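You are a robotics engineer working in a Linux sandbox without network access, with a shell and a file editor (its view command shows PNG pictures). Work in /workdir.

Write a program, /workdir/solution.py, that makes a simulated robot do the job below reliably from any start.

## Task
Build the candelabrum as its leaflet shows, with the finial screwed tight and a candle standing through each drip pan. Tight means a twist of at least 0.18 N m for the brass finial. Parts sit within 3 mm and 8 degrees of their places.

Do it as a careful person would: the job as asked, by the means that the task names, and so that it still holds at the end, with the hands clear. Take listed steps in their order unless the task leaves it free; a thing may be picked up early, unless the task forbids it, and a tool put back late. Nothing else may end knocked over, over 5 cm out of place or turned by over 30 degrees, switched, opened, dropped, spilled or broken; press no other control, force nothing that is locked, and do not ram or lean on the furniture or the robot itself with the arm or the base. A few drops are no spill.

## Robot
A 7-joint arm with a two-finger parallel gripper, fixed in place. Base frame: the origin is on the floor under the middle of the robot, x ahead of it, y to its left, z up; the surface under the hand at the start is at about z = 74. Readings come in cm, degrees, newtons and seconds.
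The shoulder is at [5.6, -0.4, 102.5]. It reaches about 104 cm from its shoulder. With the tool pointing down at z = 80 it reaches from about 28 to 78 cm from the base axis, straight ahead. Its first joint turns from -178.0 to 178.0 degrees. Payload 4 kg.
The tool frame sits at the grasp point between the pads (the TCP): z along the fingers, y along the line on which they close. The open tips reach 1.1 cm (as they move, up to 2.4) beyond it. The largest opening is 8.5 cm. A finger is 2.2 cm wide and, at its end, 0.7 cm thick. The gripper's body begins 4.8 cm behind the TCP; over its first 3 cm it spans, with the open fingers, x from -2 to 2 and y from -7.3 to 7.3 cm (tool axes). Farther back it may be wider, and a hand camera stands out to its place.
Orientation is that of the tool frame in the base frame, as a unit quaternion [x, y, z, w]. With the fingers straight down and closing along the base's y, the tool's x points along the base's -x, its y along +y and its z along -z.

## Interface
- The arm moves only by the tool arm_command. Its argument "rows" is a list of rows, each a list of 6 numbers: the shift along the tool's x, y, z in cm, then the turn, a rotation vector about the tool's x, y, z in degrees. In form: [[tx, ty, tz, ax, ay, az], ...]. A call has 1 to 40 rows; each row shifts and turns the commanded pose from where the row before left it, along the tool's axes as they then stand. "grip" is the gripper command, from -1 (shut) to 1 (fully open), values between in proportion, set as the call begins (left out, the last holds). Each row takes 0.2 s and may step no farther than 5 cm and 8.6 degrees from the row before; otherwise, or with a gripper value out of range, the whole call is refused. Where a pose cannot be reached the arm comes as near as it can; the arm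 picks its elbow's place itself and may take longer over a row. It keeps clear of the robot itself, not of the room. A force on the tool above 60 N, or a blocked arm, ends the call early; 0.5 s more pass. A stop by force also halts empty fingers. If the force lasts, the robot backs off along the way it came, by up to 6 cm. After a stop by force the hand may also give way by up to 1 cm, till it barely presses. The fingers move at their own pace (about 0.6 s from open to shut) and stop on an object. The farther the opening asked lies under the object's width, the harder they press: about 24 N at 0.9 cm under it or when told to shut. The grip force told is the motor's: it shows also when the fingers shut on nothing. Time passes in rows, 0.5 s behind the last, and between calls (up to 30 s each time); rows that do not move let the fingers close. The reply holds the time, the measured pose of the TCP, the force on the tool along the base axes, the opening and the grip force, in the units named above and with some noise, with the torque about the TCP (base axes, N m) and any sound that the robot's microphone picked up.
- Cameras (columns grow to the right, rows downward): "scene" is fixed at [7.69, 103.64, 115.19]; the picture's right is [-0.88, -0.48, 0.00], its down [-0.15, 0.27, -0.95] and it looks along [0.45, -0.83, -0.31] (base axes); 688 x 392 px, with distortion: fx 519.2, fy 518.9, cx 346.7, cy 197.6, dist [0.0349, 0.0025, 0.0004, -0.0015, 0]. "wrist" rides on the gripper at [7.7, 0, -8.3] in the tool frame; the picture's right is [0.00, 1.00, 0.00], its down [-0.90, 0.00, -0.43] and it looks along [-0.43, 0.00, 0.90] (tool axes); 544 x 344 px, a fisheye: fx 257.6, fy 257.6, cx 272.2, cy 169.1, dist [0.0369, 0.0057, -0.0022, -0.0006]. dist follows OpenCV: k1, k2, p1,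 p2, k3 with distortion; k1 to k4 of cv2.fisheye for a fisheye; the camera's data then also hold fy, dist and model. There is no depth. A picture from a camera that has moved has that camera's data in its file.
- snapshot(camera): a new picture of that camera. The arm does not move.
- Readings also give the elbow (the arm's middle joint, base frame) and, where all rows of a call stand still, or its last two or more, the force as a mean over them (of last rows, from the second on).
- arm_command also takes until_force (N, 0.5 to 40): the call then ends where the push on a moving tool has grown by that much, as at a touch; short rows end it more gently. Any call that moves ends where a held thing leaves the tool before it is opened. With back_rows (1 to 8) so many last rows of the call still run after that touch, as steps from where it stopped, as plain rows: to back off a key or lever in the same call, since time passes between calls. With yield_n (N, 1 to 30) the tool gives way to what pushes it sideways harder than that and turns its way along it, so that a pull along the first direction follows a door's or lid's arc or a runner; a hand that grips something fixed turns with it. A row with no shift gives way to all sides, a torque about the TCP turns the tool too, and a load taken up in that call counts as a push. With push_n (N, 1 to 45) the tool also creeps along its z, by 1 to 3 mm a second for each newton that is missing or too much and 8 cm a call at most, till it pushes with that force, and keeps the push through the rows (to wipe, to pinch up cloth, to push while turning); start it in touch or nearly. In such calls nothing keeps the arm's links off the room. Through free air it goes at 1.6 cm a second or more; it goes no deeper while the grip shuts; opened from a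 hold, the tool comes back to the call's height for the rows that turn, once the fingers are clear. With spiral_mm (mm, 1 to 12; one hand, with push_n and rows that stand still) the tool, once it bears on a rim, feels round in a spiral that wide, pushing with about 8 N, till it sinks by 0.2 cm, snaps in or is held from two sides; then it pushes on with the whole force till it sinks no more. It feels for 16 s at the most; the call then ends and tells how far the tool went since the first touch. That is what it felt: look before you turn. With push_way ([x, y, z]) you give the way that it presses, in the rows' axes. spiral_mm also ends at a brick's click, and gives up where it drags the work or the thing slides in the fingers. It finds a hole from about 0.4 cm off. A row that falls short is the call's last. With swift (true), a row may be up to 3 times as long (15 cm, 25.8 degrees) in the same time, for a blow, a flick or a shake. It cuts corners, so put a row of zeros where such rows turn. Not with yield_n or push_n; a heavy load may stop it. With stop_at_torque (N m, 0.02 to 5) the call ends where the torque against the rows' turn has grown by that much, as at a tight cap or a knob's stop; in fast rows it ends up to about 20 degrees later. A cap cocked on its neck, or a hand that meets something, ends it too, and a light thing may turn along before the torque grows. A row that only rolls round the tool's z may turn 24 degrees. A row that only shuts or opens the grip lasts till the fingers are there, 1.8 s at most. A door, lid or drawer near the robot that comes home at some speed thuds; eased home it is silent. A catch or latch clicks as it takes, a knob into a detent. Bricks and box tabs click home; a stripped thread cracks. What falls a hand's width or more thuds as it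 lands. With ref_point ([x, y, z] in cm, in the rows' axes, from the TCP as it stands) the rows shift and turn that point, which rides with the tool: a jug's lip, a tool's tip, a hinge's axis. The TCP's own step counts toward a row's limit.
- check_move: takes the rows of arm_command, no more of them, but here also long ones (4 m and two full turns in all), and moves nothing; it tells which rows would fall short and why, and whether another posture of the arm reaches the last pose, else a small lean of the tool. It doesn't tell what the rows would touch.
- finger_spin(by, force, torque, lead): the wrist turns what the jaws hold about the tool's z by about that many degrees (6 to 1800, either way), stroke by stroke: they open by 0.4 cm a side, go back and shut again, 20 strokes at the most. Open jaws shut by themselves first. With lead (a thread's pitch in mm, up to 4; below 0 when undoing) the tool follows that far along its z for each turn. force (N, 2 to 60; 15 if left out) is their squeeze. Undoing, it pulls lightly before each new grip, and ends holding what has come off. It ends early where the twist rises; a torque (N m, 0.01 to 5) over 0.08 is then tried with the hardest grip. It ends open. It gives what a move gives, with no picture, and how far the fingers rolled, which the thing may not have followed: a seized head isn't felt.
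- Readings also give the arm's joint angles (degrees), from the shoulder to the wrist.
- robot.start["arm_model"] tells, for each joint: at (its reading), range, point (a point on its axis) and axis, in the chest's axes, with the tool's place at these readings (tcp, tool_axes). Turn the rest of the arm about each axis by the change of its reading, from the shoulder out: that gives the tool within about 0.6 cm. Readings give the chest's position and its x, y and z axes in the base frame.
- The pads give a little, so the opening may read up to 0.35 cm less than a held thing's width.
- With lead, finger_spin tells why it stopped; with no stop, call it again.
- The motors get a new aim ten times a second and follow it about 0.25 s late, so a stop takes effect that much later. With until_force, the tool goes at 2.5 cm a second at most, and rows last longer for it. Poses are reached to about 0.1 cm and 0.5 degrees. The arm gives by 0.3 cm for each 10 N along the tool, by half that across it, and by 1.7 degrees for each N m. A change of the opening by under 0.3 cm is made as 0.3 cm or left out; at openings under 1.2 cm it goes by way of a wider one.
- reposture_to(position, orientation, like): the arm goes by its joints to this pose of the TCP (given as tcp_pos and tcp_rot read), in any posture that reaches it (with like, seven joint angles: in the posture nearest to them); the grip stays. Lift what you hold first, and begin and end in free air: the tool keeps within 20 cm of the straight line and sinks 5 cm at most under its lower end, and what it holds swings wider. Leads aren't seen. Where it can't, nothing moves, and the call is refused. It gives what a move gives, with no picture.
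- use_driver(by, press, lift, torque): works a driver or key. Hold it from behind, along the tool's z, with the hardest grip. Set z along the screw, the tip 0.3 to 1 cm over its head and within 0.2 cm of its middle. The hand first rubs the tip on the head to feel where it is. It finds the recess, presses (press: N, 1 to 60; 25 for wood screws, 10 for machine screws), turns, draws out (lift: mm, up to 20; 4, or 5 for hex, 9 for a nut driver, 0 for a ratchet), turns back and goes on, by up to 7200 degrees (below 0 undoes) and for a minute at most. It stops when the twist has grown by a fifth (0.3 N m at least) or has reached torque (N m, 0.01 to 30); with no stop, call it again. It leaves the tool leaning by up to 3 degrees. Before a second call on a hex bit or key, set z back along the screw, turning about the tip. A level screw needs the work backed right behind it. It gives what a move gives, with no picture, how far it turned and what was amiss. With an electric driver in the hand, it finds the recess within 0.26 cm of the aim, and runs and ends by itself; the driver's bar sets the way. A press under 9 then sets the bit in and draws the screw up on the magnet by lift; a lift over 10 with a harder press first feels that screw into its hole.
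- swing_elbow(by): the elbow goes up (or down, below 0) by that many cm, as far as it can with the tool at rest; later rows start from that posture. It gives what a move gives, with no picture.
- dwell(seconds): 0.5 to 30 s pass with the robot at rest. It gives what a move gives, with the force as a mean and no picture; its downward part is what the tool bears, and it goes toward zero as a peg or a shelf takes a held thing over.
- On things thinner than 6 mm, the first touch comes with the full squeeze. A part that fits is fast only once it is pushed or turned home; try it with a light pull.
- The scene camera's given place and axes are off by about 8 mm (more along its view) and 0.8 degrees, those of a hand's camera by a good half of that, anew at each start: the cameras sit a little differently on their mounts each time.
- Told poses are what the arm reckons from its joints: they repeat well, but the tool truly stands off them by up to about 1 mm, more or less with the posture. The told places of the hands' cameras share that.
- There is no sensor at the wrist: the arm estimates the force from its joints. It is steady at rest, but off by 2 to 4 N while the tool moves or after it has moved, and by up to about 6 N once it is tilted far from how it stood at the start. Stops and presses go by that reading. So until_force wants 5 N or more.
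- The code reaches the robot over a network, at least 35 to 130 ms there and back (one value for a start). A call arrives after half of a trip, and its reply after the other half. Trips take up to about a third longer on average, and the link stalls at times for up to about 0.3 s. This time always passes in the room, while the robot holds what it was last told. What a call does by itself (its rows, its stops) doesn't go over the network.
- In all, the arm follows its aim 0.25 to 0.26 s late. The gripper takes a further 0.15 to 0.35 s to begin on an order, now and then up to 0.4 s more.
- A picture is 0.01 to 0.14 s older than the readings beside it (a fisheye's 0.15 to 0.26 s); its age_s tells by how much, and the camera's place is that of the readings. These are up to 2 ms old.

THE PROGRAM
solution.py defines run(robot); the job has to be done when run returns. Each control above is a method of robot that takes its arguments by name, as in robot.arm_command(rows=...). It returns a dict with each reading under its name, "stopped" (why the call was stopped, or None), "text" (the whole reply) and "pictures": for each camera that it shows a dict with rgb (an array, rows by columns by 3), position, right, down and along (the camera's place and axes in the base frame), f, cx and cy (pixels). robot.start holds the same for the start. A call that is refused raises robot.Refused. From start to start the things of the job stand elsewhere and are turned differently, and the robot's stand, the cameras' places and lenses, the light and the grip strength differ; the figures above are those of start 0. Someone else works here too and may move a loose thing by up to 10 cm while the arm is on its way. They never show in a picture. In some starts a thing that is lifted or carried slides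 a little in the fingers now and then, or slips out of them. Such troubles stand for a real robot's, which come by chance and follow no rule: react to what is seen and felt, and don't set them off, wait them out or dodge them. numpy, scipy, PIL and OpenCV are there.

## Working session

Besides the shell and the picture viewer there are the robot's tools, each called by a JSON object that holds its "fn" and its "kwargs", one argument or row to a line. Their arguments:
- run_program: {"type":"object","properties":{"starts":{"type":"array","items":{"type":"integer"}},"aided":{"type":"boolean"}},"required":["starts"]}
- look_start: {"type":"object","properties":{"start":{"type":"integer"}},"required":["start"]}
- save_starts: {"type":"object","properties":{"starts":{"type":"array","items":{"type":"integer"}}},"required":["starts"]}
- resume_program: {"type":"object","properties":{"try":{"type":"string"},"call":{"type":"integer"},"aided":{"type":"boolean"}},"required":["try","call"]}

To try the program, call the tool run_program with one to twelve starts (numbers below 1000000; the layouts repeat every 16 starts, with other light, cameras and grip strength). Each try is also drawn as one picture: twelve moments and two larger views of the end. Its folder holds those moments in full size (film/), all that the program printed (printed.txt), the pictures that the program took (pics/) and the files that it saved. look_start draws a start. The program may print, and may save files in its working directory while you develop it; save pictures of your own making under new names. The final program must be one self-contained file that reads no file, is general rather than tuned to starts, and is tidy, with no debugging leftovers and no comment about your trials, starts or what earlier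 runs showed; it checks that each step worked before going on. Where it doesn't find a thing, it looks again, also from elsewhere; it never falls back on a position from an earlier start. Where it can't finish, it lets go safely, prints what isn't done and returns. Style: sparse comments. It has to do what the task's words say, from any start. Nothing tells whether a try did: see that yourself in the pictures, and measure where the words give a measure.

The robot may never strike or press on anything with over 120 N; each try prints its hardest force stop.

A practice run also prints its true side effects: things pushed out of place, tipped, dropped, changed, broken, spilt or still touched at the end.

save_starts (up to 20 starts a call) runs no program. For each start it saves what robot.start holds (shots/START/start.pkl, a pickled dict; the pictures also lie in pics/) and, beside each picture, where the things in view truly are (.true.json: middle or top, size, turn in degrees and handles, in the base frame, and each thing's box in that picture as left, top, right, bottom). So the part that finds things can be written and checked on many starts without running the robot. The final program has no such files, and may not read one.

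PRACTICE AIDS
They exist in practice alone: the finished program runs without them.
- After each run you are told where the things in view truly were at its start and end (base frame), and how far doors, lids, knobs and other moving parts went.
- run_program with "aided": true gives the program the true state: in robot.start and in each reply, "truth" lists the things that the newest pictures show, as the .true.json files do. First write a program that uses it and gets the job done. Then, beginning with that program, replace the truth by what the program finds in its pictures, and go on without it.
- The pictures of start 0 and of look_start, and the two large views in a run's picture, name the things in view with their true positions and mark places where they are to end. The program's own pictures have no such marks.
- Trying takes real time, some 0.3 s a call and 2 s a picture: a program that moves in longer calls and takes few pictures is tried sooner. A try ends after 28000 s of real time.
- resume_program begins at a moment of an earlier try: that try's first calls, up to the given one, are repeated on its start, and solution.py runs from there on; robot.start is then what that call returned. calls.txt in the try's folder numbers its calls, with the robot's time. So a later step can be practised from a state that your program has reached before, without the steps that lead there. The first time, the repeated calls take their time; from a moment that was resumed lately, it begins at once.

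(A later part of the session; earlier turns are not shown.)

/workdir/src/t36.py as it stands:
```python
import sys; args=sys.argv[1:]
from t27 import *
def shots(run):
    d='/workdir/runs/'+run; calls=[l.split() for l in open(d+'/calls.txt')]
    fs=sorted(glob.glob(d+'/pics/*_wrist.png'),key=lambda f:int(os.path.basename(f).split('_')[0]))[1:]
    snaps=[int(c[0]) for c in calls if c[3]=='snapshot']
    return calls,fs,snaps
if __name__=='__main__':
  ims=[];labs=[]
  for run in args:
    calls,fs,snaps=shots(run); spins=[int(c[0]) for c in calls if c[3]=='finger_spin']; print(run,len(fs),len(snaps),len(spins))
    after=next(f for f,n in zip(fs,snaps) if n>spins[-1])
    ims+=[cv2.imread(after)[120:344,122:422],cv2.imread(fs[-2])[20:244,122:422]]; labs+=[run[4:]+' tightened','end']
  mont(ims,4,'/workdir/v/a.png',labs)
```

{"fn": "run_program", "kwargs": {
  "starts": [86,88,89,90,91,92,93,94]
}}

```text
start 86: the program ran to its end; ended at 1543 s after 752 calls; force stops 0; side effects: none; picture: runs/034_start86/film.png
truly, at the start (base frame, cm): marble base middle [15.2, -50.1, 83.7], turned -91.0 degrees; blue glass stem middle [-1.4, -37.0, 77.3], turned -169.0 degrees; brass arm hub middle [15.2, -38.4, 75.6], turned 166.0 degrees; blue glass crown middle [3.1, -46.2, 76.0], turned -8.0 degrees; brass candle arm middle [25.4, -40.9, 75.1], turned -56.0 degrees; glass drip pan middle [0.8, -55.2, 75.0], turned -62.0 degrees; short yellow candle middle [43.4, -37.2, 80.7], turned -178.0 degrees; brass candle arm middle [31.0, -57.9, 75.1], turned -28.0 degrees; glass drip pan middle [-14.3, -32.9, 75.0], turned 7.0 degrees; short yellow candle middle [43.7, -43.2, 80.7], turned -178.0 degrees; brass candle arm middle [54.1, -40.9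, 77.5], turned 146.0 degrees; glass drip pan middle [-14.7, -48.9, 75.0], turned 111.0 degrees; short yellow candle middle [43.9, -49.2, 80.7], turned -178.0 degrees; brass candle arm middle [53.3, -58.1, 77.3], turned 58.0 degrees; glass drip pan middle [-16.1, -65.0, 75.0], turned 39.0 degrees; short yellow candle middle [44.1, -55.2, 80.7], turned -178.0 degrees
truly, at the end (base frame, cm): marble base middle [15.2, -50.1, 83.7], turned -91.0 degrees; blue glass stem middle [15.3, -50.1, 81.7], turned 170.0 degrees; brass arm hub middle [15.2, -50.0, 86.6], turned -180.0 degrees; blue glass crown middle [15.2, -50.0, 90.2], turned -19.0 degrees; brass candle arm middle [15.2, -43.5, 88.7], turned 90.0 degrees; glass drip pan middle [4.9, -50.2, 91.9], turned -75.0 degrees; short yellow candle middle [15.3, -60.5, 94.9], turned -140.0 degrees; brass candle arm middle [15.3, -56.6, 88.7], turned -90.0 degrees; glass drip pan middle [25.7, -50.0, 91.9], turned 32.0 degrees; short yellow candle middle [25.7, -50.0, 95.0], turned 173.0 degrees; brass candle arm middle [8.7, -50.1, 88.7], turned -180.0 degrees; glass drip pan middle [15.3, -60.4, 91.9], turned 139.0 degrees; short yellow candle middle [4.8, -50.2, 95.0], turned 107.0 degrees; brass candle arm middle [21.8, -50.0, 88.7], turned 0.0 degrees; glass drip pan middle [15.1, -39.7, 91.9], turned 72.0 degrees; short yellow candle middle [15.2, -39.7, 95.0], turned 139.0 degrees

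start 88: the program ran to its end; ended at 1938 s after 929 calls; force stops 0; side effects: none; picture: runs/034_start88/film.png
truly, at the start (base frame, cm): marble base middle [66.4, 14.6, 83.7], turned -15.0 degrees; blue glass stem middle [53.2, 1.5, 77.3], turned 92.0 degrees; brass arm hub middle [44.7, 3.6, 75.6], turned 140.0 degrees; blue glass crown middle [80.9, 3.5, 76.0], turned 62.0 degrees; brass candle arm middle [42.4, 37.5, 75.1], turned -13.0 degrees; glass drip pan middle [58.0, -21.4, 75.0], turned -172.0 degrees; short yellow candle middle [53.0, 29.8, 80.7], turned -85.0 degrees; brass candle arm middle [54.2, 39.7, 77.5], turned -91.0 degrees; glass drip pan middle [48.8, -16.5, 75.0], turned -37.0 degrees; short yellow candle middle [59.0, 30.2, 80.7], turned -85.0 degrees; brass candle arm middle [50.7, 28.3, 75.2], turned -74.0 degrees; glass drip pan middle [59.6, -8.6, 75.0], turned -81.0 degrees; short yellow candle middle [65.0, 30.7, 80.7], turned -85.0 degrees; brass candle arm middle [63.0, 39.6, 77.5], turned 28.0 degrees; glass drip pan middle [74.1, -17.4, 75.0], turned 14.0 degrees; short yellow candle middle [70.9, 31.2, 80.7], turned -85.0 degrees
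truly, at the end (base frame, cm): marble base middle [66.4, 14.6, 83.7], turned -15.0 degrees; blue glass stem middle [66.4, 14.7, 81.7], turned 58.0 degrees; brass arm hub middle [66.4, 14.6, 86.6], turned -107.0 degrees; blue glass crown middle [66.4, 14.6, 90.2], turned 34.0 degrees; brass candle arm middle [60.2, 16.6, 88.7], turned 162.0 degrees; glass drip pan middle [56.7, 17.8, 91.9], turned -109.0 degrees; short yellow candle middle [63.3, 4.6, 94.9], turned -105.0 degrees; brass candle arm middle [72.6, 12.6, 88.7], turned -17.0 degrees; glass drip pan middle [63.2, 4.8, 91.9], turned -17.0 degrees; short yellow candle middle [56.5, 17.8, 94.9], turned -78.0 degrees; brass candle arm middle [64.4, 8.4, 88.7], turned -107.0 degrees; glass drip pan middle [69.5, 24.5, 91.9], turned -37.0 degrees; short yellow candle middle [76.3, 11.4, 95.0], turned -89.0 degrees; brass candle arm middle [68.4, 20.8, 88.7], turned 73.0 degrees; glass drip pan middle [76.2, 11.4, 91.9], turned 46.0 degrees; short yellow candle middle [69.6, 24.5, 95.0], turned -87.0 degrees

start 89: the program ran to its end; ended at 1428 s after 714 calls; force stops 0; side effects: none; picture: runs/034_start89/film.png
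truly, at the start (base frame, cm): marble base middle [67.7, 24.4, 83.7], turned 169.0 degrees; blue glass stem middle [53.2, 27.0, 77.3], turned 138.0 degrees; brass arm hub middle [54.4, 7.1, 75.6], turned -131.0 degrees; blue glass crown middle [70.9, -15.8, 76.0], turned 7.0 degrees; brass candle arm middle [33.5, 55.4, 75.1], turned 120.0 degrees; glass drip pan middle [40.3, 21.9, 75.0], turned -121.0 degrees; short yellow candle middle [41.8, 43.0, 80.7], turned -98.0 degrees; brass candle arm middle [60.8, 50.1, 75.9], turned 76.0 degrees; glass drip pan middle [35.2, 5.4, 75.0], turned -103.0 degrees; short yellow candle middle [47.8, 42.2, 80.7], turned -98.0 degrees; brass candle arm middle [80.8, 57.7, 76.7], turned 143.0 degrees; glass drip pan middle [81.7, 4.2, 75.0], turned 78.0 degrees; short yellow candle middle [53.7, 41.4, 80.7], turned -98.0 degrees; brass candle arm middle [68.8, 41.7, 75.1], turned 173.0 degrees; glass drip pan middle [60.4, -13.7, 75.0], turned -109.0 degrees; short yellow candle middle [59.7, 40.5, 80.7], turned -98.0 degrees
truly, at the end (base frame, cm): marble base middle [67.7, 24.4, 83.7], turned 169.0 degrees; blue glass stem middle [67.7, 24.4, 81.7], turned 82.0 degrees; brass arm hub middle [67.7, 24.4, 86.6], turned -11.0 degrees; blue glass crown middle [67.7, 24.4, 90.2], turned 39.0 degrees; brass candle arm middle [66.4, 18.0, 88.7], turned -101.0 degrees; glass drip pan middle [65.6, 14.4, 91.9], turned -155.0 degrees; short yellow candle middle [69.8, 34.6, 94.9], turned -106.0 degrees; brass candle arm middle [61.3, 25.7, 88.7], turned 169.0 degrees; glass drip pan middle [69.7, 34.5, 91.9], turned -164.0 degrees; short yellow candle middle [65.6, 14.3, 95.0], turned -142.0 degrees; brass candle arm middle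 [69.0, 30.8, 88.7], turned 79.0 degrees; glass drip pan middle [77.9, 22.4, 91.9], turned 93.0 degrees; short yellow candle middle [77.9, 22.3, 95.0], turned 180.0 degrees; brass candle arm middle [74.1, 23.1, 88.7], turned -11.0 degrees; glass drip pan middle [57.6, 26.6, 91.9], turned -65.0 degrees; short yellow candle middle [57.5, 26.5, 95.0], turned -108.0 degrees

start 90: the program ran to its end; ended at 1471 s after 731 calls; force stops 0; side effects: none; picture: runs/034_start90/film.png
truly, at the start (base frame, cm): marble base middle [60.0, -11.9, 83.7], turned 175.0 degrees; blue glass stem middle [41.0, 3.4, 77.3], turned 96.0 degrees; brass arm hub middle [66.6, 7.9, 75.6], turned -166.0 degrees; blue glass crown middle [64.4, -27.7, 76.0], turned 111.0 degrees; brass candle arm middle [56.9, 12.9, 76.7], turned -112.0 degrees; glass drip pan middle [41.7, -5.0, 75.0], turned -77.0 degrees; short yellow candle middle [52.2, 22.9, 80.7], turned -92.0 degrees; brass candle arm middle [54.5, 30.9, 75.9], turned -44.0 degrees; glass drip pan middle [40.0, -19.6, 75.0], turned -65.0 degrees; short yellow candle middle [58.2, 22.7, 80.7], turned -92.0 degrees; brass candle arm middle [41.1, 32.6, 76.7], turned 136.0 degrees; glass drip pan middle [76.3, -33.8, 75.0], turned 18.0 degrees; short yellow candle middle [64.2, 22.5, 80.7], turned -92.0 degrees; brass candle arm middle [70.7, 33.2, 77.5], turned -23.0 degrees; glass drip pan middle [54.7, -41.4, 75.0], turned 12.0 degrees; short yellow candle middle [70.2, 22.3, 80.7], turned -92.0 degrees
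truly, at the end (base frame, cm): marble base middle [60.0, -11.9, 83.7], turned 175.0 degrees; blue glass stem middle [60.0, -11.8, 81.7], turned 45.0 degrees; brass arm hub middle [60.0, -11.9, 86.6], turned 175.0 degrees; blue glass crown middle [60.0, -11.9, 90.2], turned 147.0 degrees; brass candle arm middle [66.5, -12.5, 88.7], turned -5.0 degrees; glass drip pan middle [49.7, -11.0, 91.9], turned -68.0 degrees; short yellow candle middle [61.0, -1.5, 94.9], turned -104.0 degrees; brass candle arm middle [53.5, -11.3, 88.7], turned 175.0 degrees; glass drip pan middle [58.9, -22.2, 91.9], turned -36.0 degrees; short yellow candle middle [70.3, -12.9, 95.0], turned -123.0 degrees; brass candle arm middle [60.6, -5.4, 88.7], turned 85.0 degrees; glass drip pan middle [60.9, -1.7, 91.9], turned 89.0 degrees; short yellow candle middle [49.6, -11.0, 95.0], turned -119.0 degrees; brass candle arm middle [59.3, -18.4, 88.7], turned -95.0 degrees; glass drip pan middle [70.2, -12.9, 91.9], turned 57.0 degrees; short yellow candle middle [59.0, -22.3, 94.9], turned -156.0 degrees

start 91: the program ran to its end; ended at 1361 s after 657 calls; force stops 0; side effects: none; picture: runs/034_start91/film.png
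truly, at the start (base frame, cm): marble base middle [68.8, -13.7, 83.7], turned 174.0 degrees; blue glass stem middle [39.4, -9.4, 77.3], turned -71.0 degrees; brass arm hub middle [56.4, -26.5, 75.6], turned 165.0 degrees; blue glass crown middle [64.8, -43.0, 76.0], turned -147.0 degrees; brass candle arm middle [55.9, -1.0, 76.7], turned -11.0 degrees; glass drip pan middle [43.5, -19.0, 75.0], turned -135.0 degrees; short yellow candle middle [56.4, 7.6, 80.7], turned -96.0 degrees; brass candle arm middle [68.9, 13.8, 77.5], turned -132.0 degrees; glass drip pan middle [81.2, -46.9, 75.0], turned 62.0 degrees; short yellow candle middle [62.4, 7.0, 80.7], turned -96.0 degrees; brass candle arm middle [40.4, 11.9, 75.1], turned -11.0 degrees; glass drip pan middle [41.7, -48.3, 75.0], turned 145.0 degrees; short yellow candle middle [68.3, 6.3, 80.7], turned -96.0 degrees; brass candle arm middle [79.3, 18.0, 77.0], turned 60.0 degrees; glass drip pan middle [53.1, -40.6, 75.0], turned 88.0 degrees; short yellow candle middle [74.3, 5.7, 80.7], turned -96.0 degrees
truly, at the end (base frame, cm): marble base middle [68.8, -13.7, 83.7], turned 174.0 degrees; blue glass stem middle [68.8, -13.7, 81.7], turned -106.0 degrees; brass arm hub middle [68.9, -13.7, 86.6], turned 84.0 degrees; blue glass crown middle [68.9, -13.7, 90.2], turned -154.0 degrees; brass candle arm middle [68.2, -20.2, 88.7], turned -96.0 degrees; glass drip pan middle [58.6, -12.7, 91.9], turned -138.0 degrees; short yellow candle middle [58.5, -12.7, 94.9], turned -141.0 degrees; brass candle arm middle [75.4, -14.4, 88.7], turned -6.0 degrees; glass drip pan middle [79.1, -14.7, 91.9], turned 115.0 degrees; short yellow candle middle [67.9, -24.0, 95.0], turned -126.0 degrees; brass candle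 arm middle [62.4, -13.1, 88.7], turned 174.0 degrees; glass drip pan middle [69.9, -3.4, 91.9], turned 175.0 degrees; short yellow candle middle [79.2, -14.8, 94.9], turned -47.0 degrees; brass candle arm middle [69.5, -7.2, 88.7], turned 84.0 degrees; glass drip pan middle [67.9, -23.9, 91.9], turned 100.0 degrees; short yellow candle middle [69.9, -3.3, 95.0], turned -110.0 degrees

start 92: the program ran to its end; ended at 1403 s after 738 calls; force stops 0; side effects: none; picture: runs/034_start92/film.png
truly, at the start (base frame, cm): marble base middle [64.4, -28.3, 83.7], turned -80.0 degrees; blue glass stem middle [60.3, -54.0, 77.3], turned 139.0 degrees; brass arm hub middle [50.0, -35.3, 75.6], turned 20.0 degrees; blue glass crown middle [37.4, -54.3, 76.0], turned -94.0 degrees; brass candle arm middle [47.7, 4.8, 77.0], turned 118.0 degrees; glass drip pan middle [34.5, -62.9, 75.0], turned 31.0 degrees; short yellow candle middle [51.2, -6.1, 80.7], turned -88.0 degrees; brass candle arm middle [45.4, -20.0, 76.7], turned 52.0 degrees; glass drip pan middle [45.9, -61.3, 75.0], turned 114.0 degrees; short yellow candle middle [57.2, -5.9, 80.7], turned -88.0 degrees; brass candle arm middle [62.8, 6.2, 78.5], turned -88.0 degrees; glass drip pan middle [81.1, -60.9, 75.0], turned -1.0 degrees; short yellow candle middle [63.2, -5.7, 80.7], turned -88.0 degrees; brass candle arm middle [76.5, 10.4, 75.1], turned -148.0 degrees; glass drip pan middle [56.0, -64.3, 75.0], turned 77.0 degrees; short yellow candle middle [69.2, -5.6, 80.7], turned -88.0 degrees
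truly, at the end (base frame, cm): marble base middle [64.4, -28.3, 83.7], turned -80.0 degrees; blue glass stem middle [64.5, -28.3, 81.7], turned 171.0 degrees; brass arm hub middle [64.5, -28.4, 86.6], turned -80.0 degrees; blue glass crown middle [64.4, -28.4, 90.2], turned -52.0 degrees; brass candle arm middle [63.4, -21.9, 88.7], turned 100.0 degrees; glass drip pan middle [62.9, -18.2, 91.9], turned 41.0 degrees; short yellow candle middle [74.7, -26.6, 94.9], turned 168.0 degrees; brass candle arm middle [70.9, -27.2, 88.7], turned 10.0 degrees; glass drip pan middle [54.3, -30.2, 91.9], turned 178.0 degrees; short yellow candle middle [66.3, -38.7, 94.9], turned -107.0 degrees; brass candle arm middle [58.0, -29.5, 88.7], turned -170.0 degrees; glass drip pan middle [74.6, -26.6, 91.9], turned -38.0 degrees; short yellow candle middle [54.3, -30.2, 94.9], turned -125.0 degrees; brass candle arm middle [65.6, -34.8, 88.7], turned -80.0 degrees; glass drip pan middle [66.3, -38.5, 91.9], turned 62.0 degrees; short yellow candle middle [62.8, -18.1, 95.0], turned -99.0 degrees

start 93: the program ran to its end; ended at 1552 s after 745 calls; force stops 0; side effects: none; picture: runs/034_start93/film.png
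truly, at the start (base frame, cm): marble base middle [43.6, 6.1, 83.7], turned -173.0 degrees; blue glass stem middle [58.3, 13.7, 77.3], turned -104.0 degrees; brass arm hub middle [71.3, 15.9, 75.6], turned -75.0 degrees; blue glass crown middle [75.2, -21.5, 76.0], turned -17.0 degrees; brass candle arm middle [69.9, 29.8, 75.1], turned -76.0 degrees; glass drip pan middle [44.5, -17.6, 75.0], turned 94.0 degrees; short yellow candle middle [53.3, 40.9, 80.7], turned -98.0 degrees; brass candle arm middle [56.4, 48.2, 75.9], turned -21.0 degrees; glass drip pan middle [46.2, -7.5, 75.0], turned 82.0 degrees; short yellow candle middle [59.2, 40.1, 80.7], turned -98.0 degrees; brass candle arm middle [45.5, 41.5, 76.7], turned -76.0 degrees; glass drip pan middle [56.6, -23.4, 75.0], turned 170.0 degrees; short yellow candle middle [65.1, 39.2, 80.7], turned -98.0 degrees; brass candle arm middle [78.1, 41.8, 76.2], turned 167.0 degrees; glass drip pan middle [67.2, -2.7, 75.0], turned 90.0 degrees; short yellow candle middle [71.1, 38.3, 80.7], turned -98.0 degrees
truly, at the end (base frame, cm): marble base middle [36.4, 12.8, 83.7], turned -160.0 degrees; blue glass stem middle [36.4, 12.9, 81.7], turned -95.0 degrees; brass arm hub middle [36.4, 12.8, 86.6], turned -68.0 degrees; blue glass crown middle [36.4, 12.8, 90.2], turned 168.0 degrees; brass candle arm middle [34.0, 18.9, 88.7], turned 112.0 degrees; glass drip pan middle [32.6, 22.5, 91.9], turned -172.0 degrees; short yellow candle middle [26.7, 9.1, 95.0], turned -12.0 degrees; brass candle arm middle [42.5, 15.2, 88.7], turned 22.0 degrees; glass drip pan middle [46.0, 16.6, 91.9], turned 98.0 degrees; short yellow candle middle [40.3, 3.2, 95.0], turned -84.0 degrees; brass candle arm middle [38.8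, 6.8, 88.7], turned -68.0 degrees; glass drip pan middle [40.2, 3.3, 91.9], turned 176.0 degrees; short yellow candle middle [32.6, 22.5, 94.9], turned -45.0 degrees; brass candle arm middle [30.4, 10.4, 88.7], turned -158.0 degrees; glass drip pan middle [26.8, 9.1, 91.9], turned -10.0 degrees; short yellow candle middle [46.1, 16.7, 94.9], turned -139.0 degrees

start 94: the program ran to its end; ended at 1731 s after 816 calls; force stops 0; side effects: none; picture: runs/034_start94/film.png
truly, at the start (base frame, cm): marble base middle [61.2, 11.8, 83.7], turned -93.0 degrees; blue glass stem middle [42.7, 17.3, 77.3], turned 86.0 degrees; brass arm hub middle [58.7, -13.8, 75.6], turned -105.0 degrees; blue glass crown middle [46.0, 4.8, 76.0], turned 160.0 degrees; brass candle arm middle [50.6, 53.4, 75.5], turned -14.0 degrees; glass drip pan middle [65.8, -4.1, 75.0], turned 126.0 degrees; short yellow candle middle [52.2, 41.0, 80.7], turned -107.0 degrees; brass candle arm middle [63.0, 45.1, 77.5], turned 149.0 degrees; glass drip pan middle [56.7, -4.6, 75.0], turned -167.0 degrees; short yellow candle middle [57.9, 39.3, 80.7], turned -107.0 degrees; brass candle arm middle [58.5, 28.2, 76.7], turned -78.0 degrees; glass drip pan middle [81.0, -21.8, 75.0], turned 134.0 degrees; short yellow candle middle [63.7, 37.6, 80.7], turned -107.0 degrees; brass candle arm middle [74.0, 20.0, 76.7], turned -75.0 degrees; glass drip pan middle [73.3, 5.8, 75.0], turned 140.0 degrees; short yellow candle middle [69.4, 35.9, 80.7], turned -107.0 degrees
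truly, at the end (base frame, cm): marble base middle [61.2, 11.8, 83.7], turned -93.0 degrees; blue glass stem middle [61.2, 11.8, 81.7], turned 141.0 degrees; brass arm hub middle [61.1, 11.8, 86.6], turned -92.0 degrees; blue glass crown middle [61.2, 11.9, 90.2], turned -168.0 degrees; brass candle arm middle [61.3, 18.3, 88.7], turned 88.0 degrees; glass drip pan middle [61.5, 22.1, 91.9], turned 144.0 degrees; short yellow candle middle [60.9, 1.5, 95.0], turned -141.0 degrees; brass candle arm middle [67.7, 11.7, 88.7], turned -2.0 degrees; glass drip pan middle [60.8, 1.6, 91.9], turned 177.0 degrees; short yellow candle middle [50.8, 12.2, 94.9], turned -89.0 degrees; brass candle arm middle [61.0, 5.3, 88.7], turned -92.0 degrees; glass drip pan middle [71.5, 11.6, 91.9], turned 162.0 degrees; short yellow candle middle [71.6, 11.6, 94.9], turned -140.0 degrees; brass candle arm middle [54.6, 12.0, 88.7], turned 178.0 degrees; glass drip pan middle [50.9, 12.1, 91.9], turned -167.0 degrees; short yellow candle middle [61.5, 22.3, 94.9], turned -94.0 degrees
```

```bash
cd /workdir/src; R="034_start86 034_start88 034_start89 034_start90 034_start91 034_start92 034_start93 034_start94"; for r in $R; do wc -c ../runs/$r/printed.txt; done; python t36.py $R; cat t37.py; rm -f ../v/r?.png; python t37.py $R; ls ../v/r*.png
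```

```text
0 ../runs/034_start86/printed.txt
0 ../runs/034_start88/printed.txt
0 ../runs/034_start89/printed.txt
0 ../runs/034_start90/printed.txt
0 ../runs/034_start91/printed.txt
0 ../runs/034_start92/printed.txt
0 ../runs/034_start93/printed.txt
0 ../runs/034_start94/printed.txt
034_start86 134 134 5
034_start88 167 167 5
034_start89 127 127 5
034_start90 131 131 5
034_start91 116 116 5
034_start92 133 133 5
034_start93 130 130 5
034_start94 155 155 5
from t36 import *
ims=[];labs=[]
for run in args:
    calls,fs,snaps=shots(run); name={int(c[0]):c[3] for c in calls}; t={int(c[0]):float(c[1]) for c in calls}
    rp=[name.get(n-2)=='reposture_to' for n in snaps]; groups=[];k=0
    while k<len(rp):
        j=k
        while j<len(rp) and rp[j]: j+=1
        if j-k>=2 and k>0 and j<len(rp): groups.append((k,j))
        k=max(j,k+1)
    print(run,[(int(t[snaps[k]]),j-k) for k,j in groups])
    for k,j in groups:
        for m in (k-2,k-1,k,k+1): ims.append(cv2.resize(cv2.imread(fs[m]),None,fx=.7,fy=.7,interpolation=cv2.INTER_AREA)); labs.append('%s %ds'%(run[9:],t[snaps[m]]))
for p in range(0,len(ims),28): mont(ims[p:p+28],4,'/workdir/v/r%d.png'%(p//28),labs[p:p+28])
print(len(ims)//4)
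034_start86 [(139, 3)]
034_start88 [(258, 3), (433, 13), (551, 3), (803, 4), (989, 3)]
034_start89 [(276, 3), (474, 3)]
034_start90 [(243, 3)]
034_start91 []
034_start92 [(622, 3), (1056, 3)]
034_start93 [(428, 3)]
034_start94 [(376, 25), (646, 3), (953, 3)]
15
../v/r0.png
../v/r1.png
../v/r2.png
```

View /workdir/runs/034_start93/film.png

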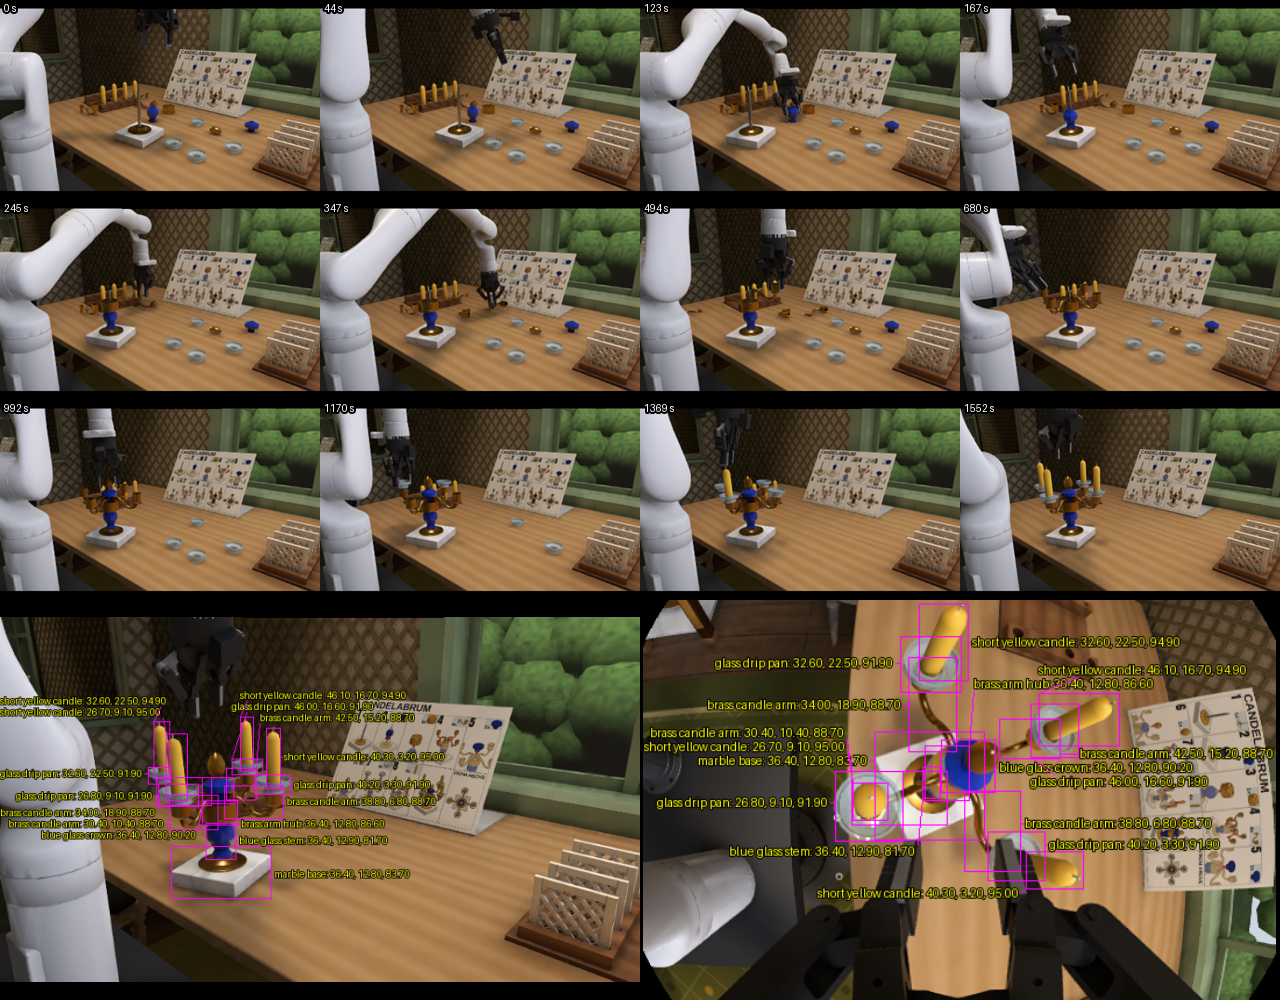

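View /workdir/v/a.png

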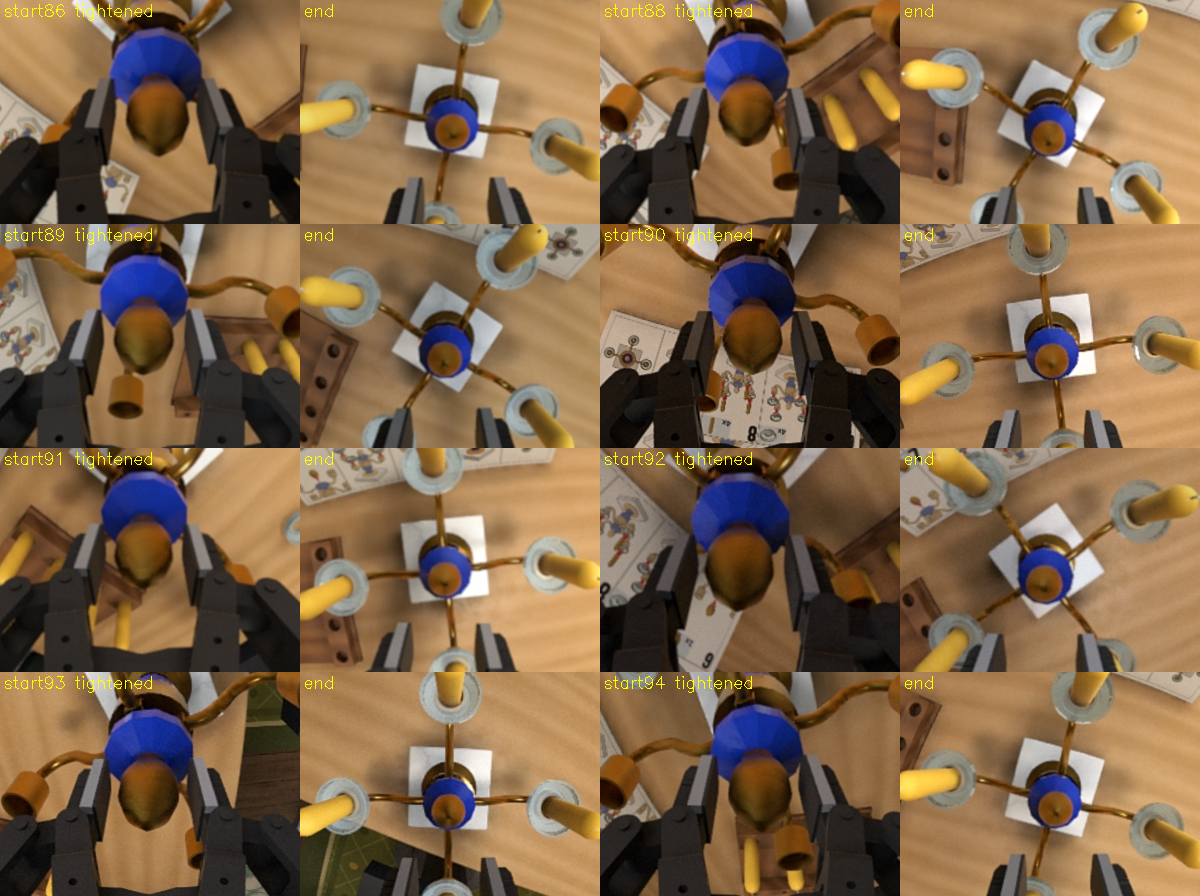

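View /workdir/v/r0.png

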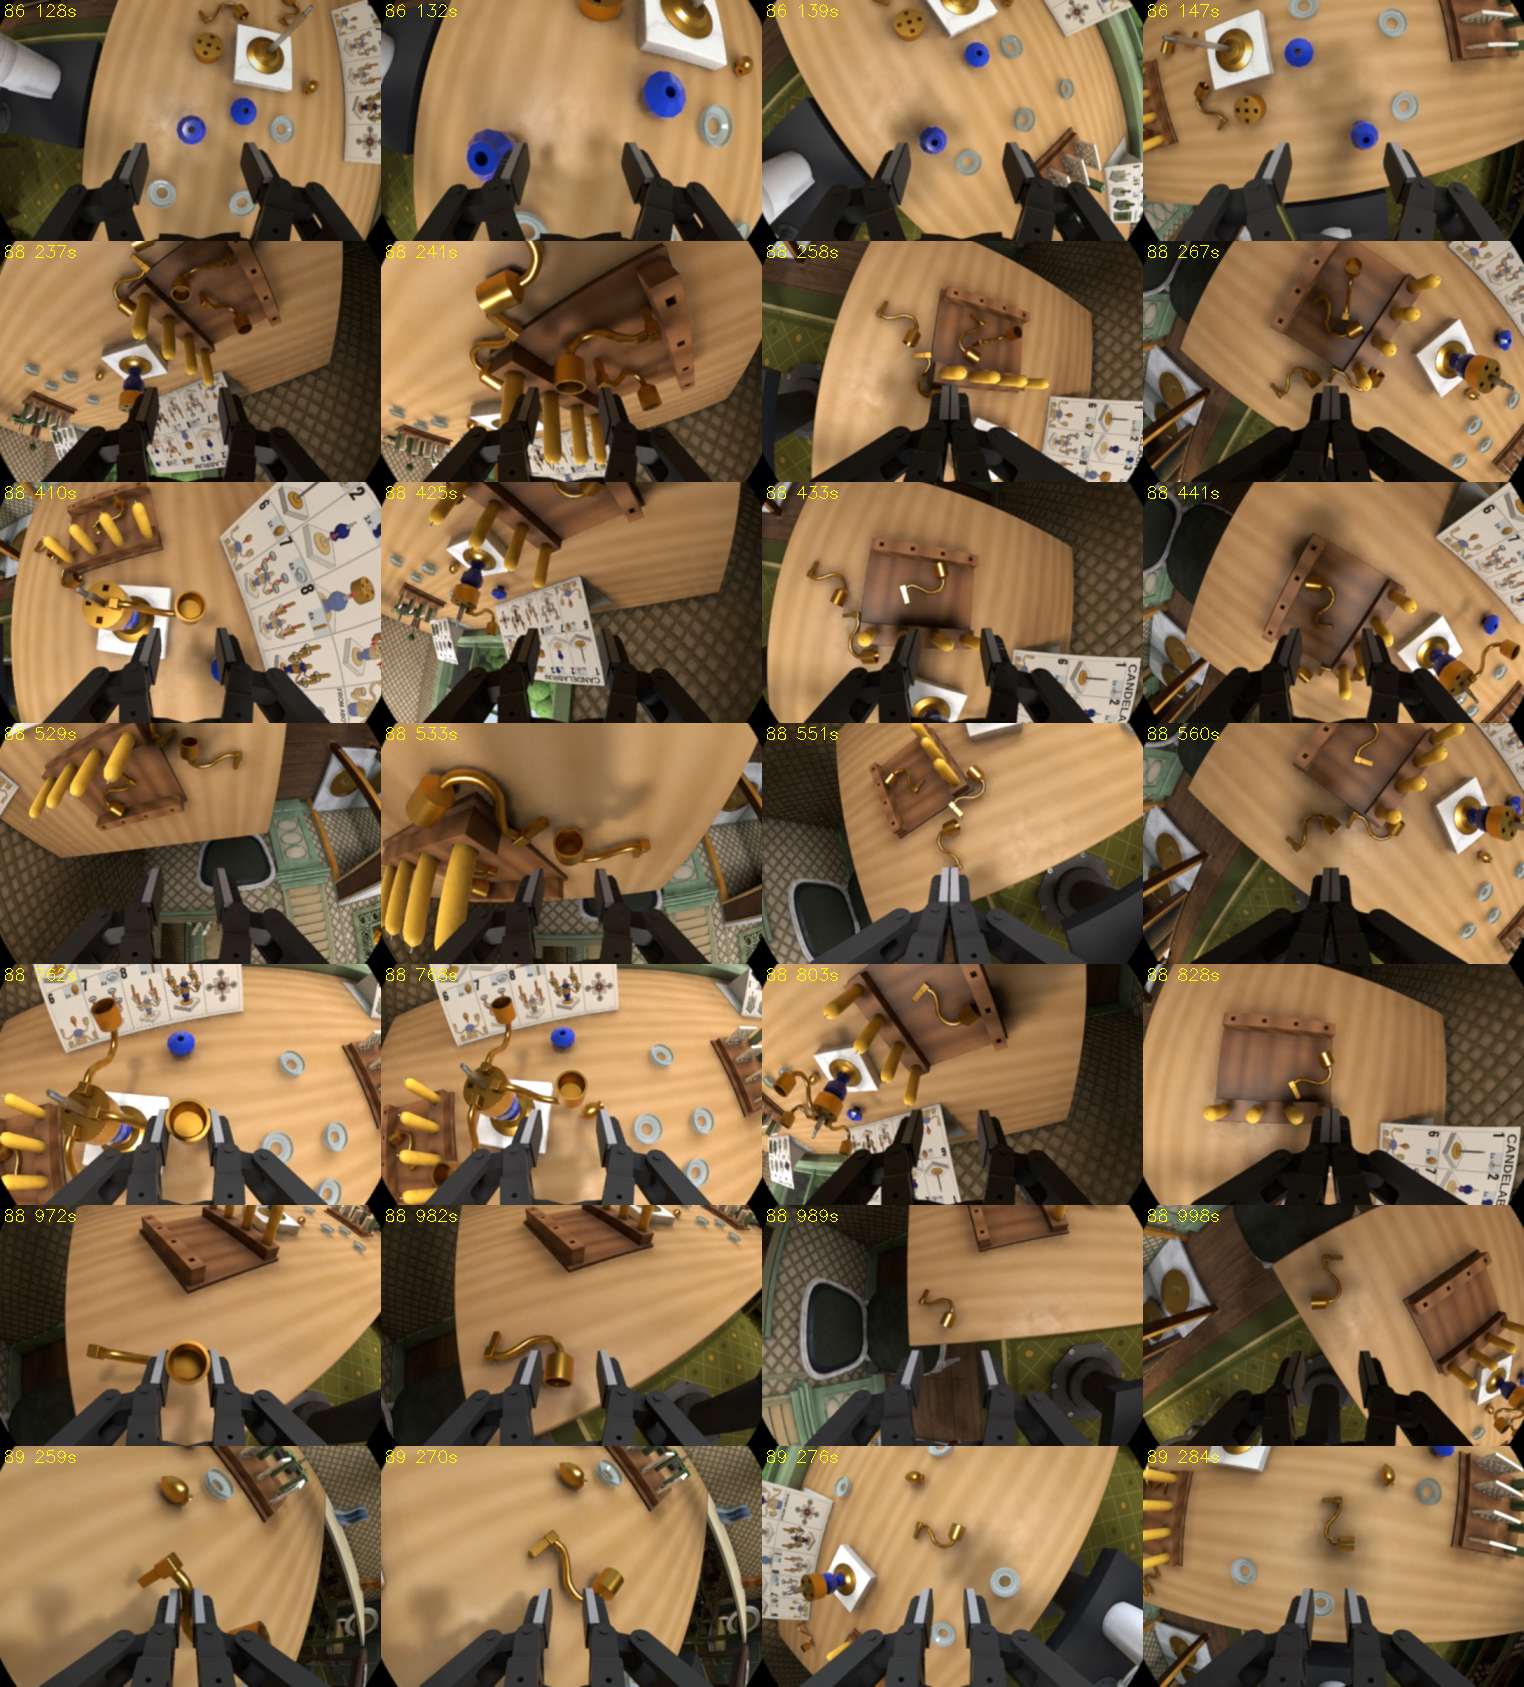

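View /workdir/v/r1.png

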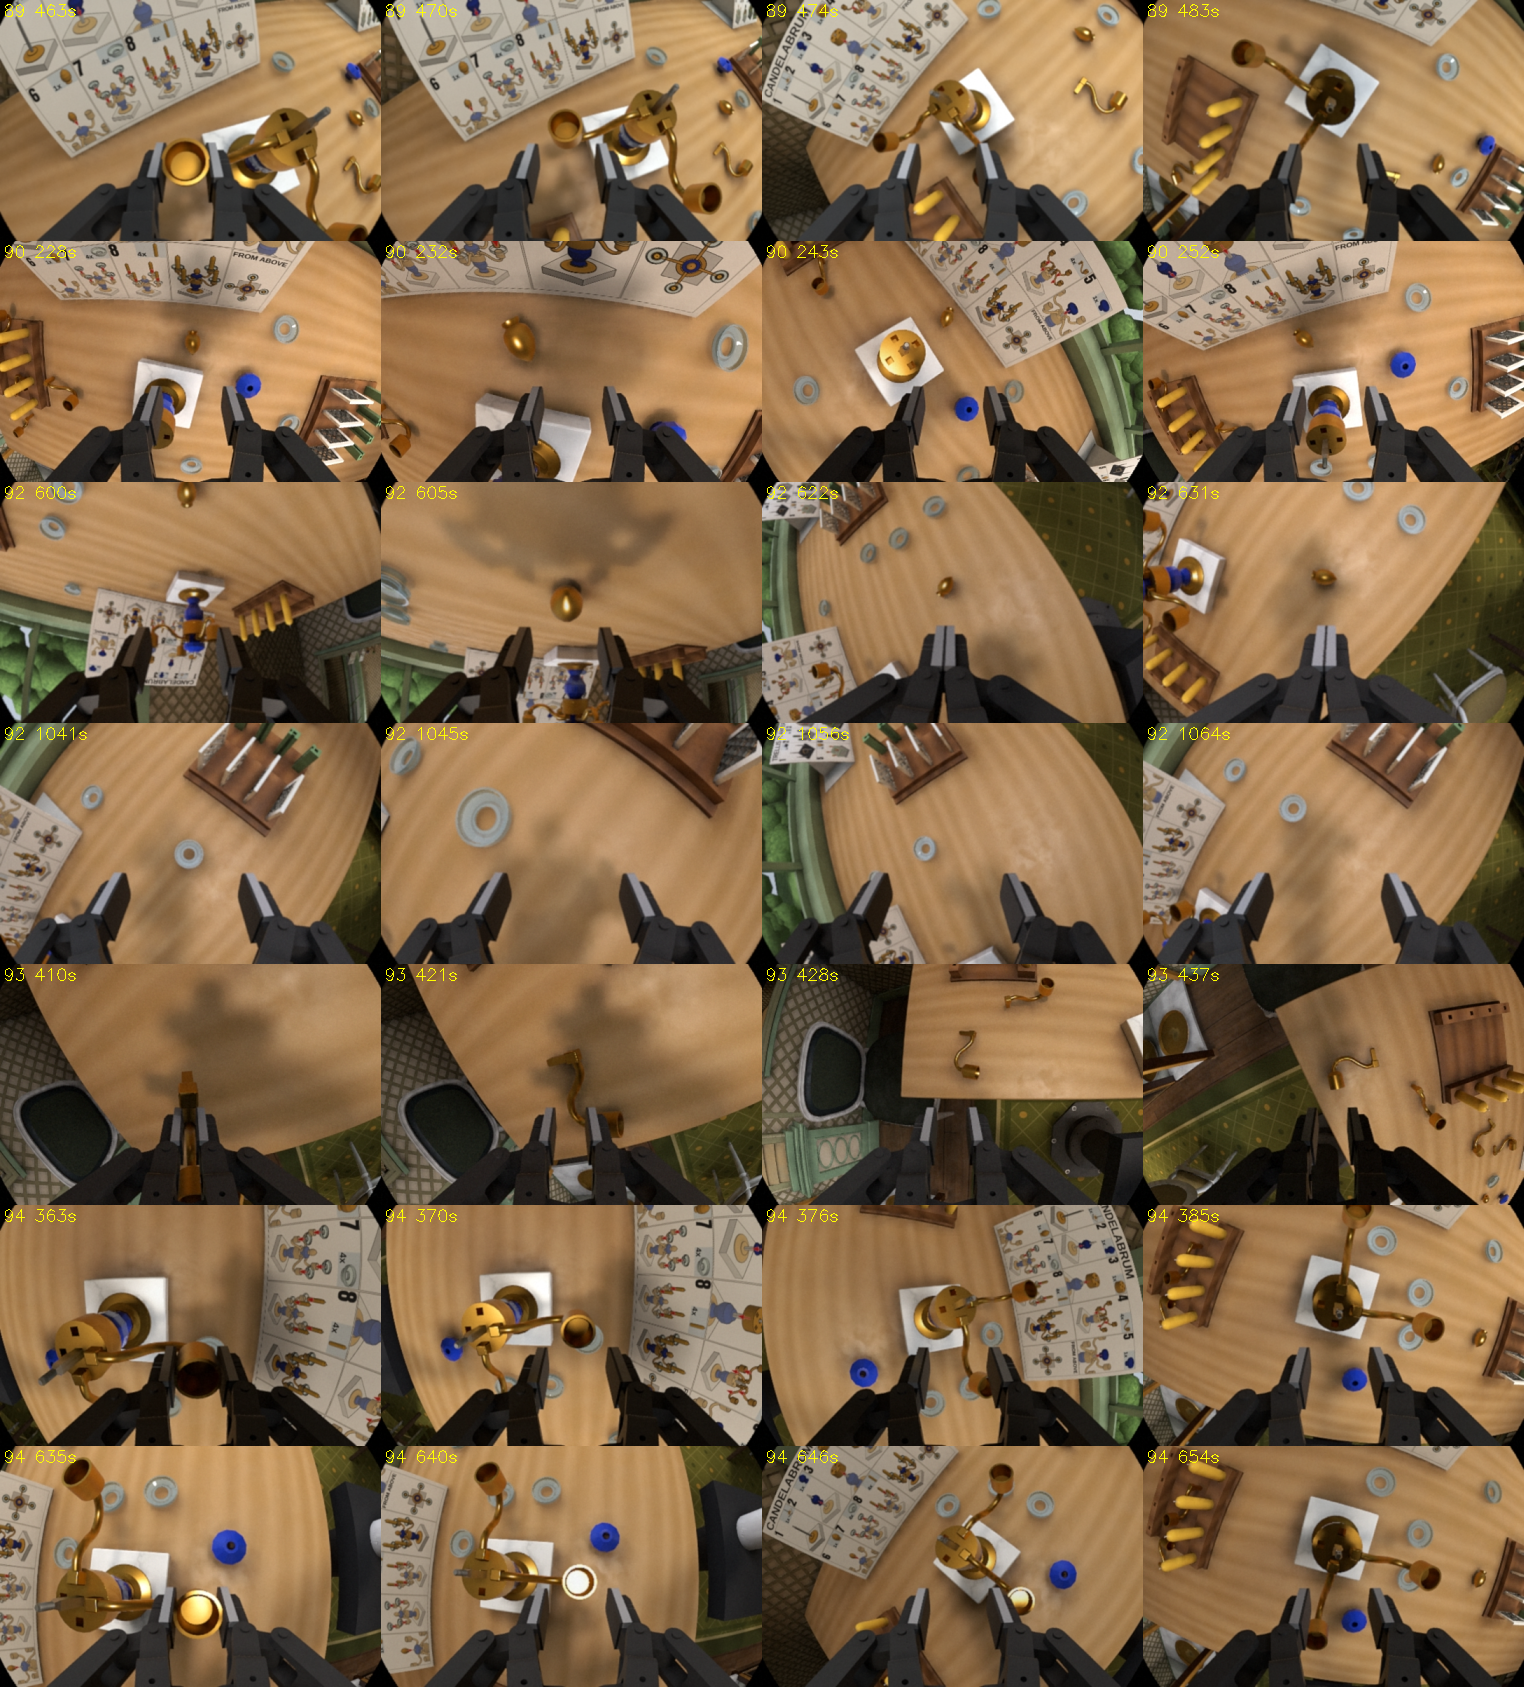

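View /workdir/v/r2.png

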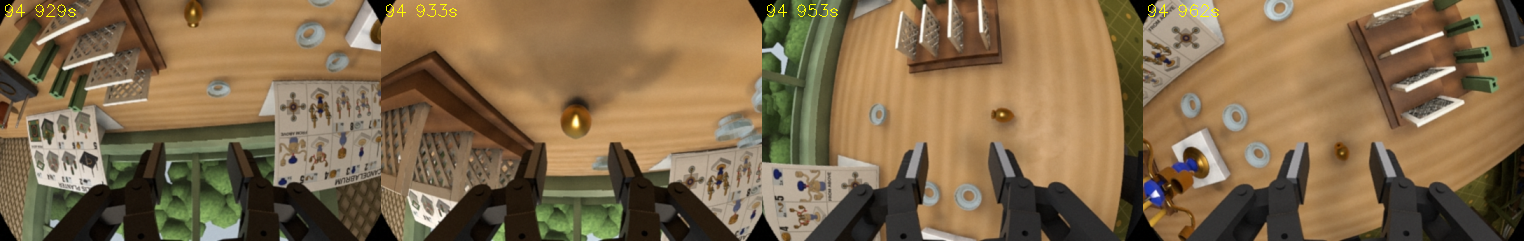

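```bash
cd /workdir/runs; p(){ echo "== $1"; awk -v a=$2 -v b=$3 '$2>=a && $2<=b {printf "%s:%s ", $2, $4} END{print ""}' 034_start$1/calls.txt; }; p 88 236 259; p 88 528 552; p 88 800 850; p 92 599 623; p 94 928 954; p 91 100 135; cd /workdir; cmp solution.py /tmp/final_candidate_028.py && cmp solution.py runs/034_start94/solution.py && echo "solution.py is the tried one"
```

```text
== 88
236.7:arm_command 237.7:dwell 237.8:snapshot 239.8:arm_command 240.6:arm_command 241.6:dwell 241.7:snapshot 243.2:arm_command 245.6:arm_command 247.4:arm_command 248.4:arm_command 249.6:arm_command 251.6:arm_command 254.3:reposture_to 257.1:reposture_to 258.3:dwell 258.3:snapshot 
== 88
528.5:arm_command 529.6:dwell 529.6:snapshot 532.1:arm_command 532.8:arm_command 533.9:dwell 533.9:snapshot 535.5:arm_command 537.8:arm_command 539.2:arm_command 540.1:arm_command 541.3:arm_command 542.5:arm_command 544.1:arm_command 547.2:reposture_to 550.3:reposture_to 551.4:dwell 551.4:snapshot 
== 88
802.4:reposture_to 803.5:dwell 803.6:snapshot 805.5:arm_command 807.4:arm_command 809.6:arm_command 813.9:arm_command 819.1:arm_command 820.0:arm_command 821.5:arm_command 823.7:arm_command 827.2:reposture_to 828.2:dwell 828.3:snapshot 831.8:reposture_to 835.2:reposture_to 836.2:dwell 836.3:snapshot 839.8:reposture_to 843.1:reposture_to 844.2:dwell 844.2:snapshot 
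== 92
599.6:arm_command 600.7:dwell 600.7:snapshot 603.2:arm_command 604.1:arm_command 605.2:dwell 605.2:snapshot 606.6:arm_command 608.9:arm_command 610.5:arm_command 611.4:arm_command 612.6:arm_command 614.9:arm_command 617.9:reposture_to 620.8:reposture_to 622.0:dwell 622.0:snapshot 
== 94
928.2:arm_command 929.2:dwell 929.3:snapshot 931.7:arm_command 932.5:arm_command 933.6:dwell 933.6:snapshot 935.0:arm_command 937.3:arm_command 938.9:arm_command 940.5:arm_command 942.3:arm_command 944.5:arm_command 948.2:reposture_to 951.8:reposture_to 952.9:dwell 953.0:snapshot 
== 91
105.8:reposture_to 109.8:reposture_to 113.8:reposture_to 117.9:reposture_to 119.3:arm_command 120.5:dwell 120.6:snapshot 122.9:arm_command 123.7:arm_command 124.9:dwell 125.0:snapshot 126.6:arm_command 129.0:arm_command 131.0:arm_command 132.0:arm_command 133.2:arm_command 
solution.py is the tried one
```

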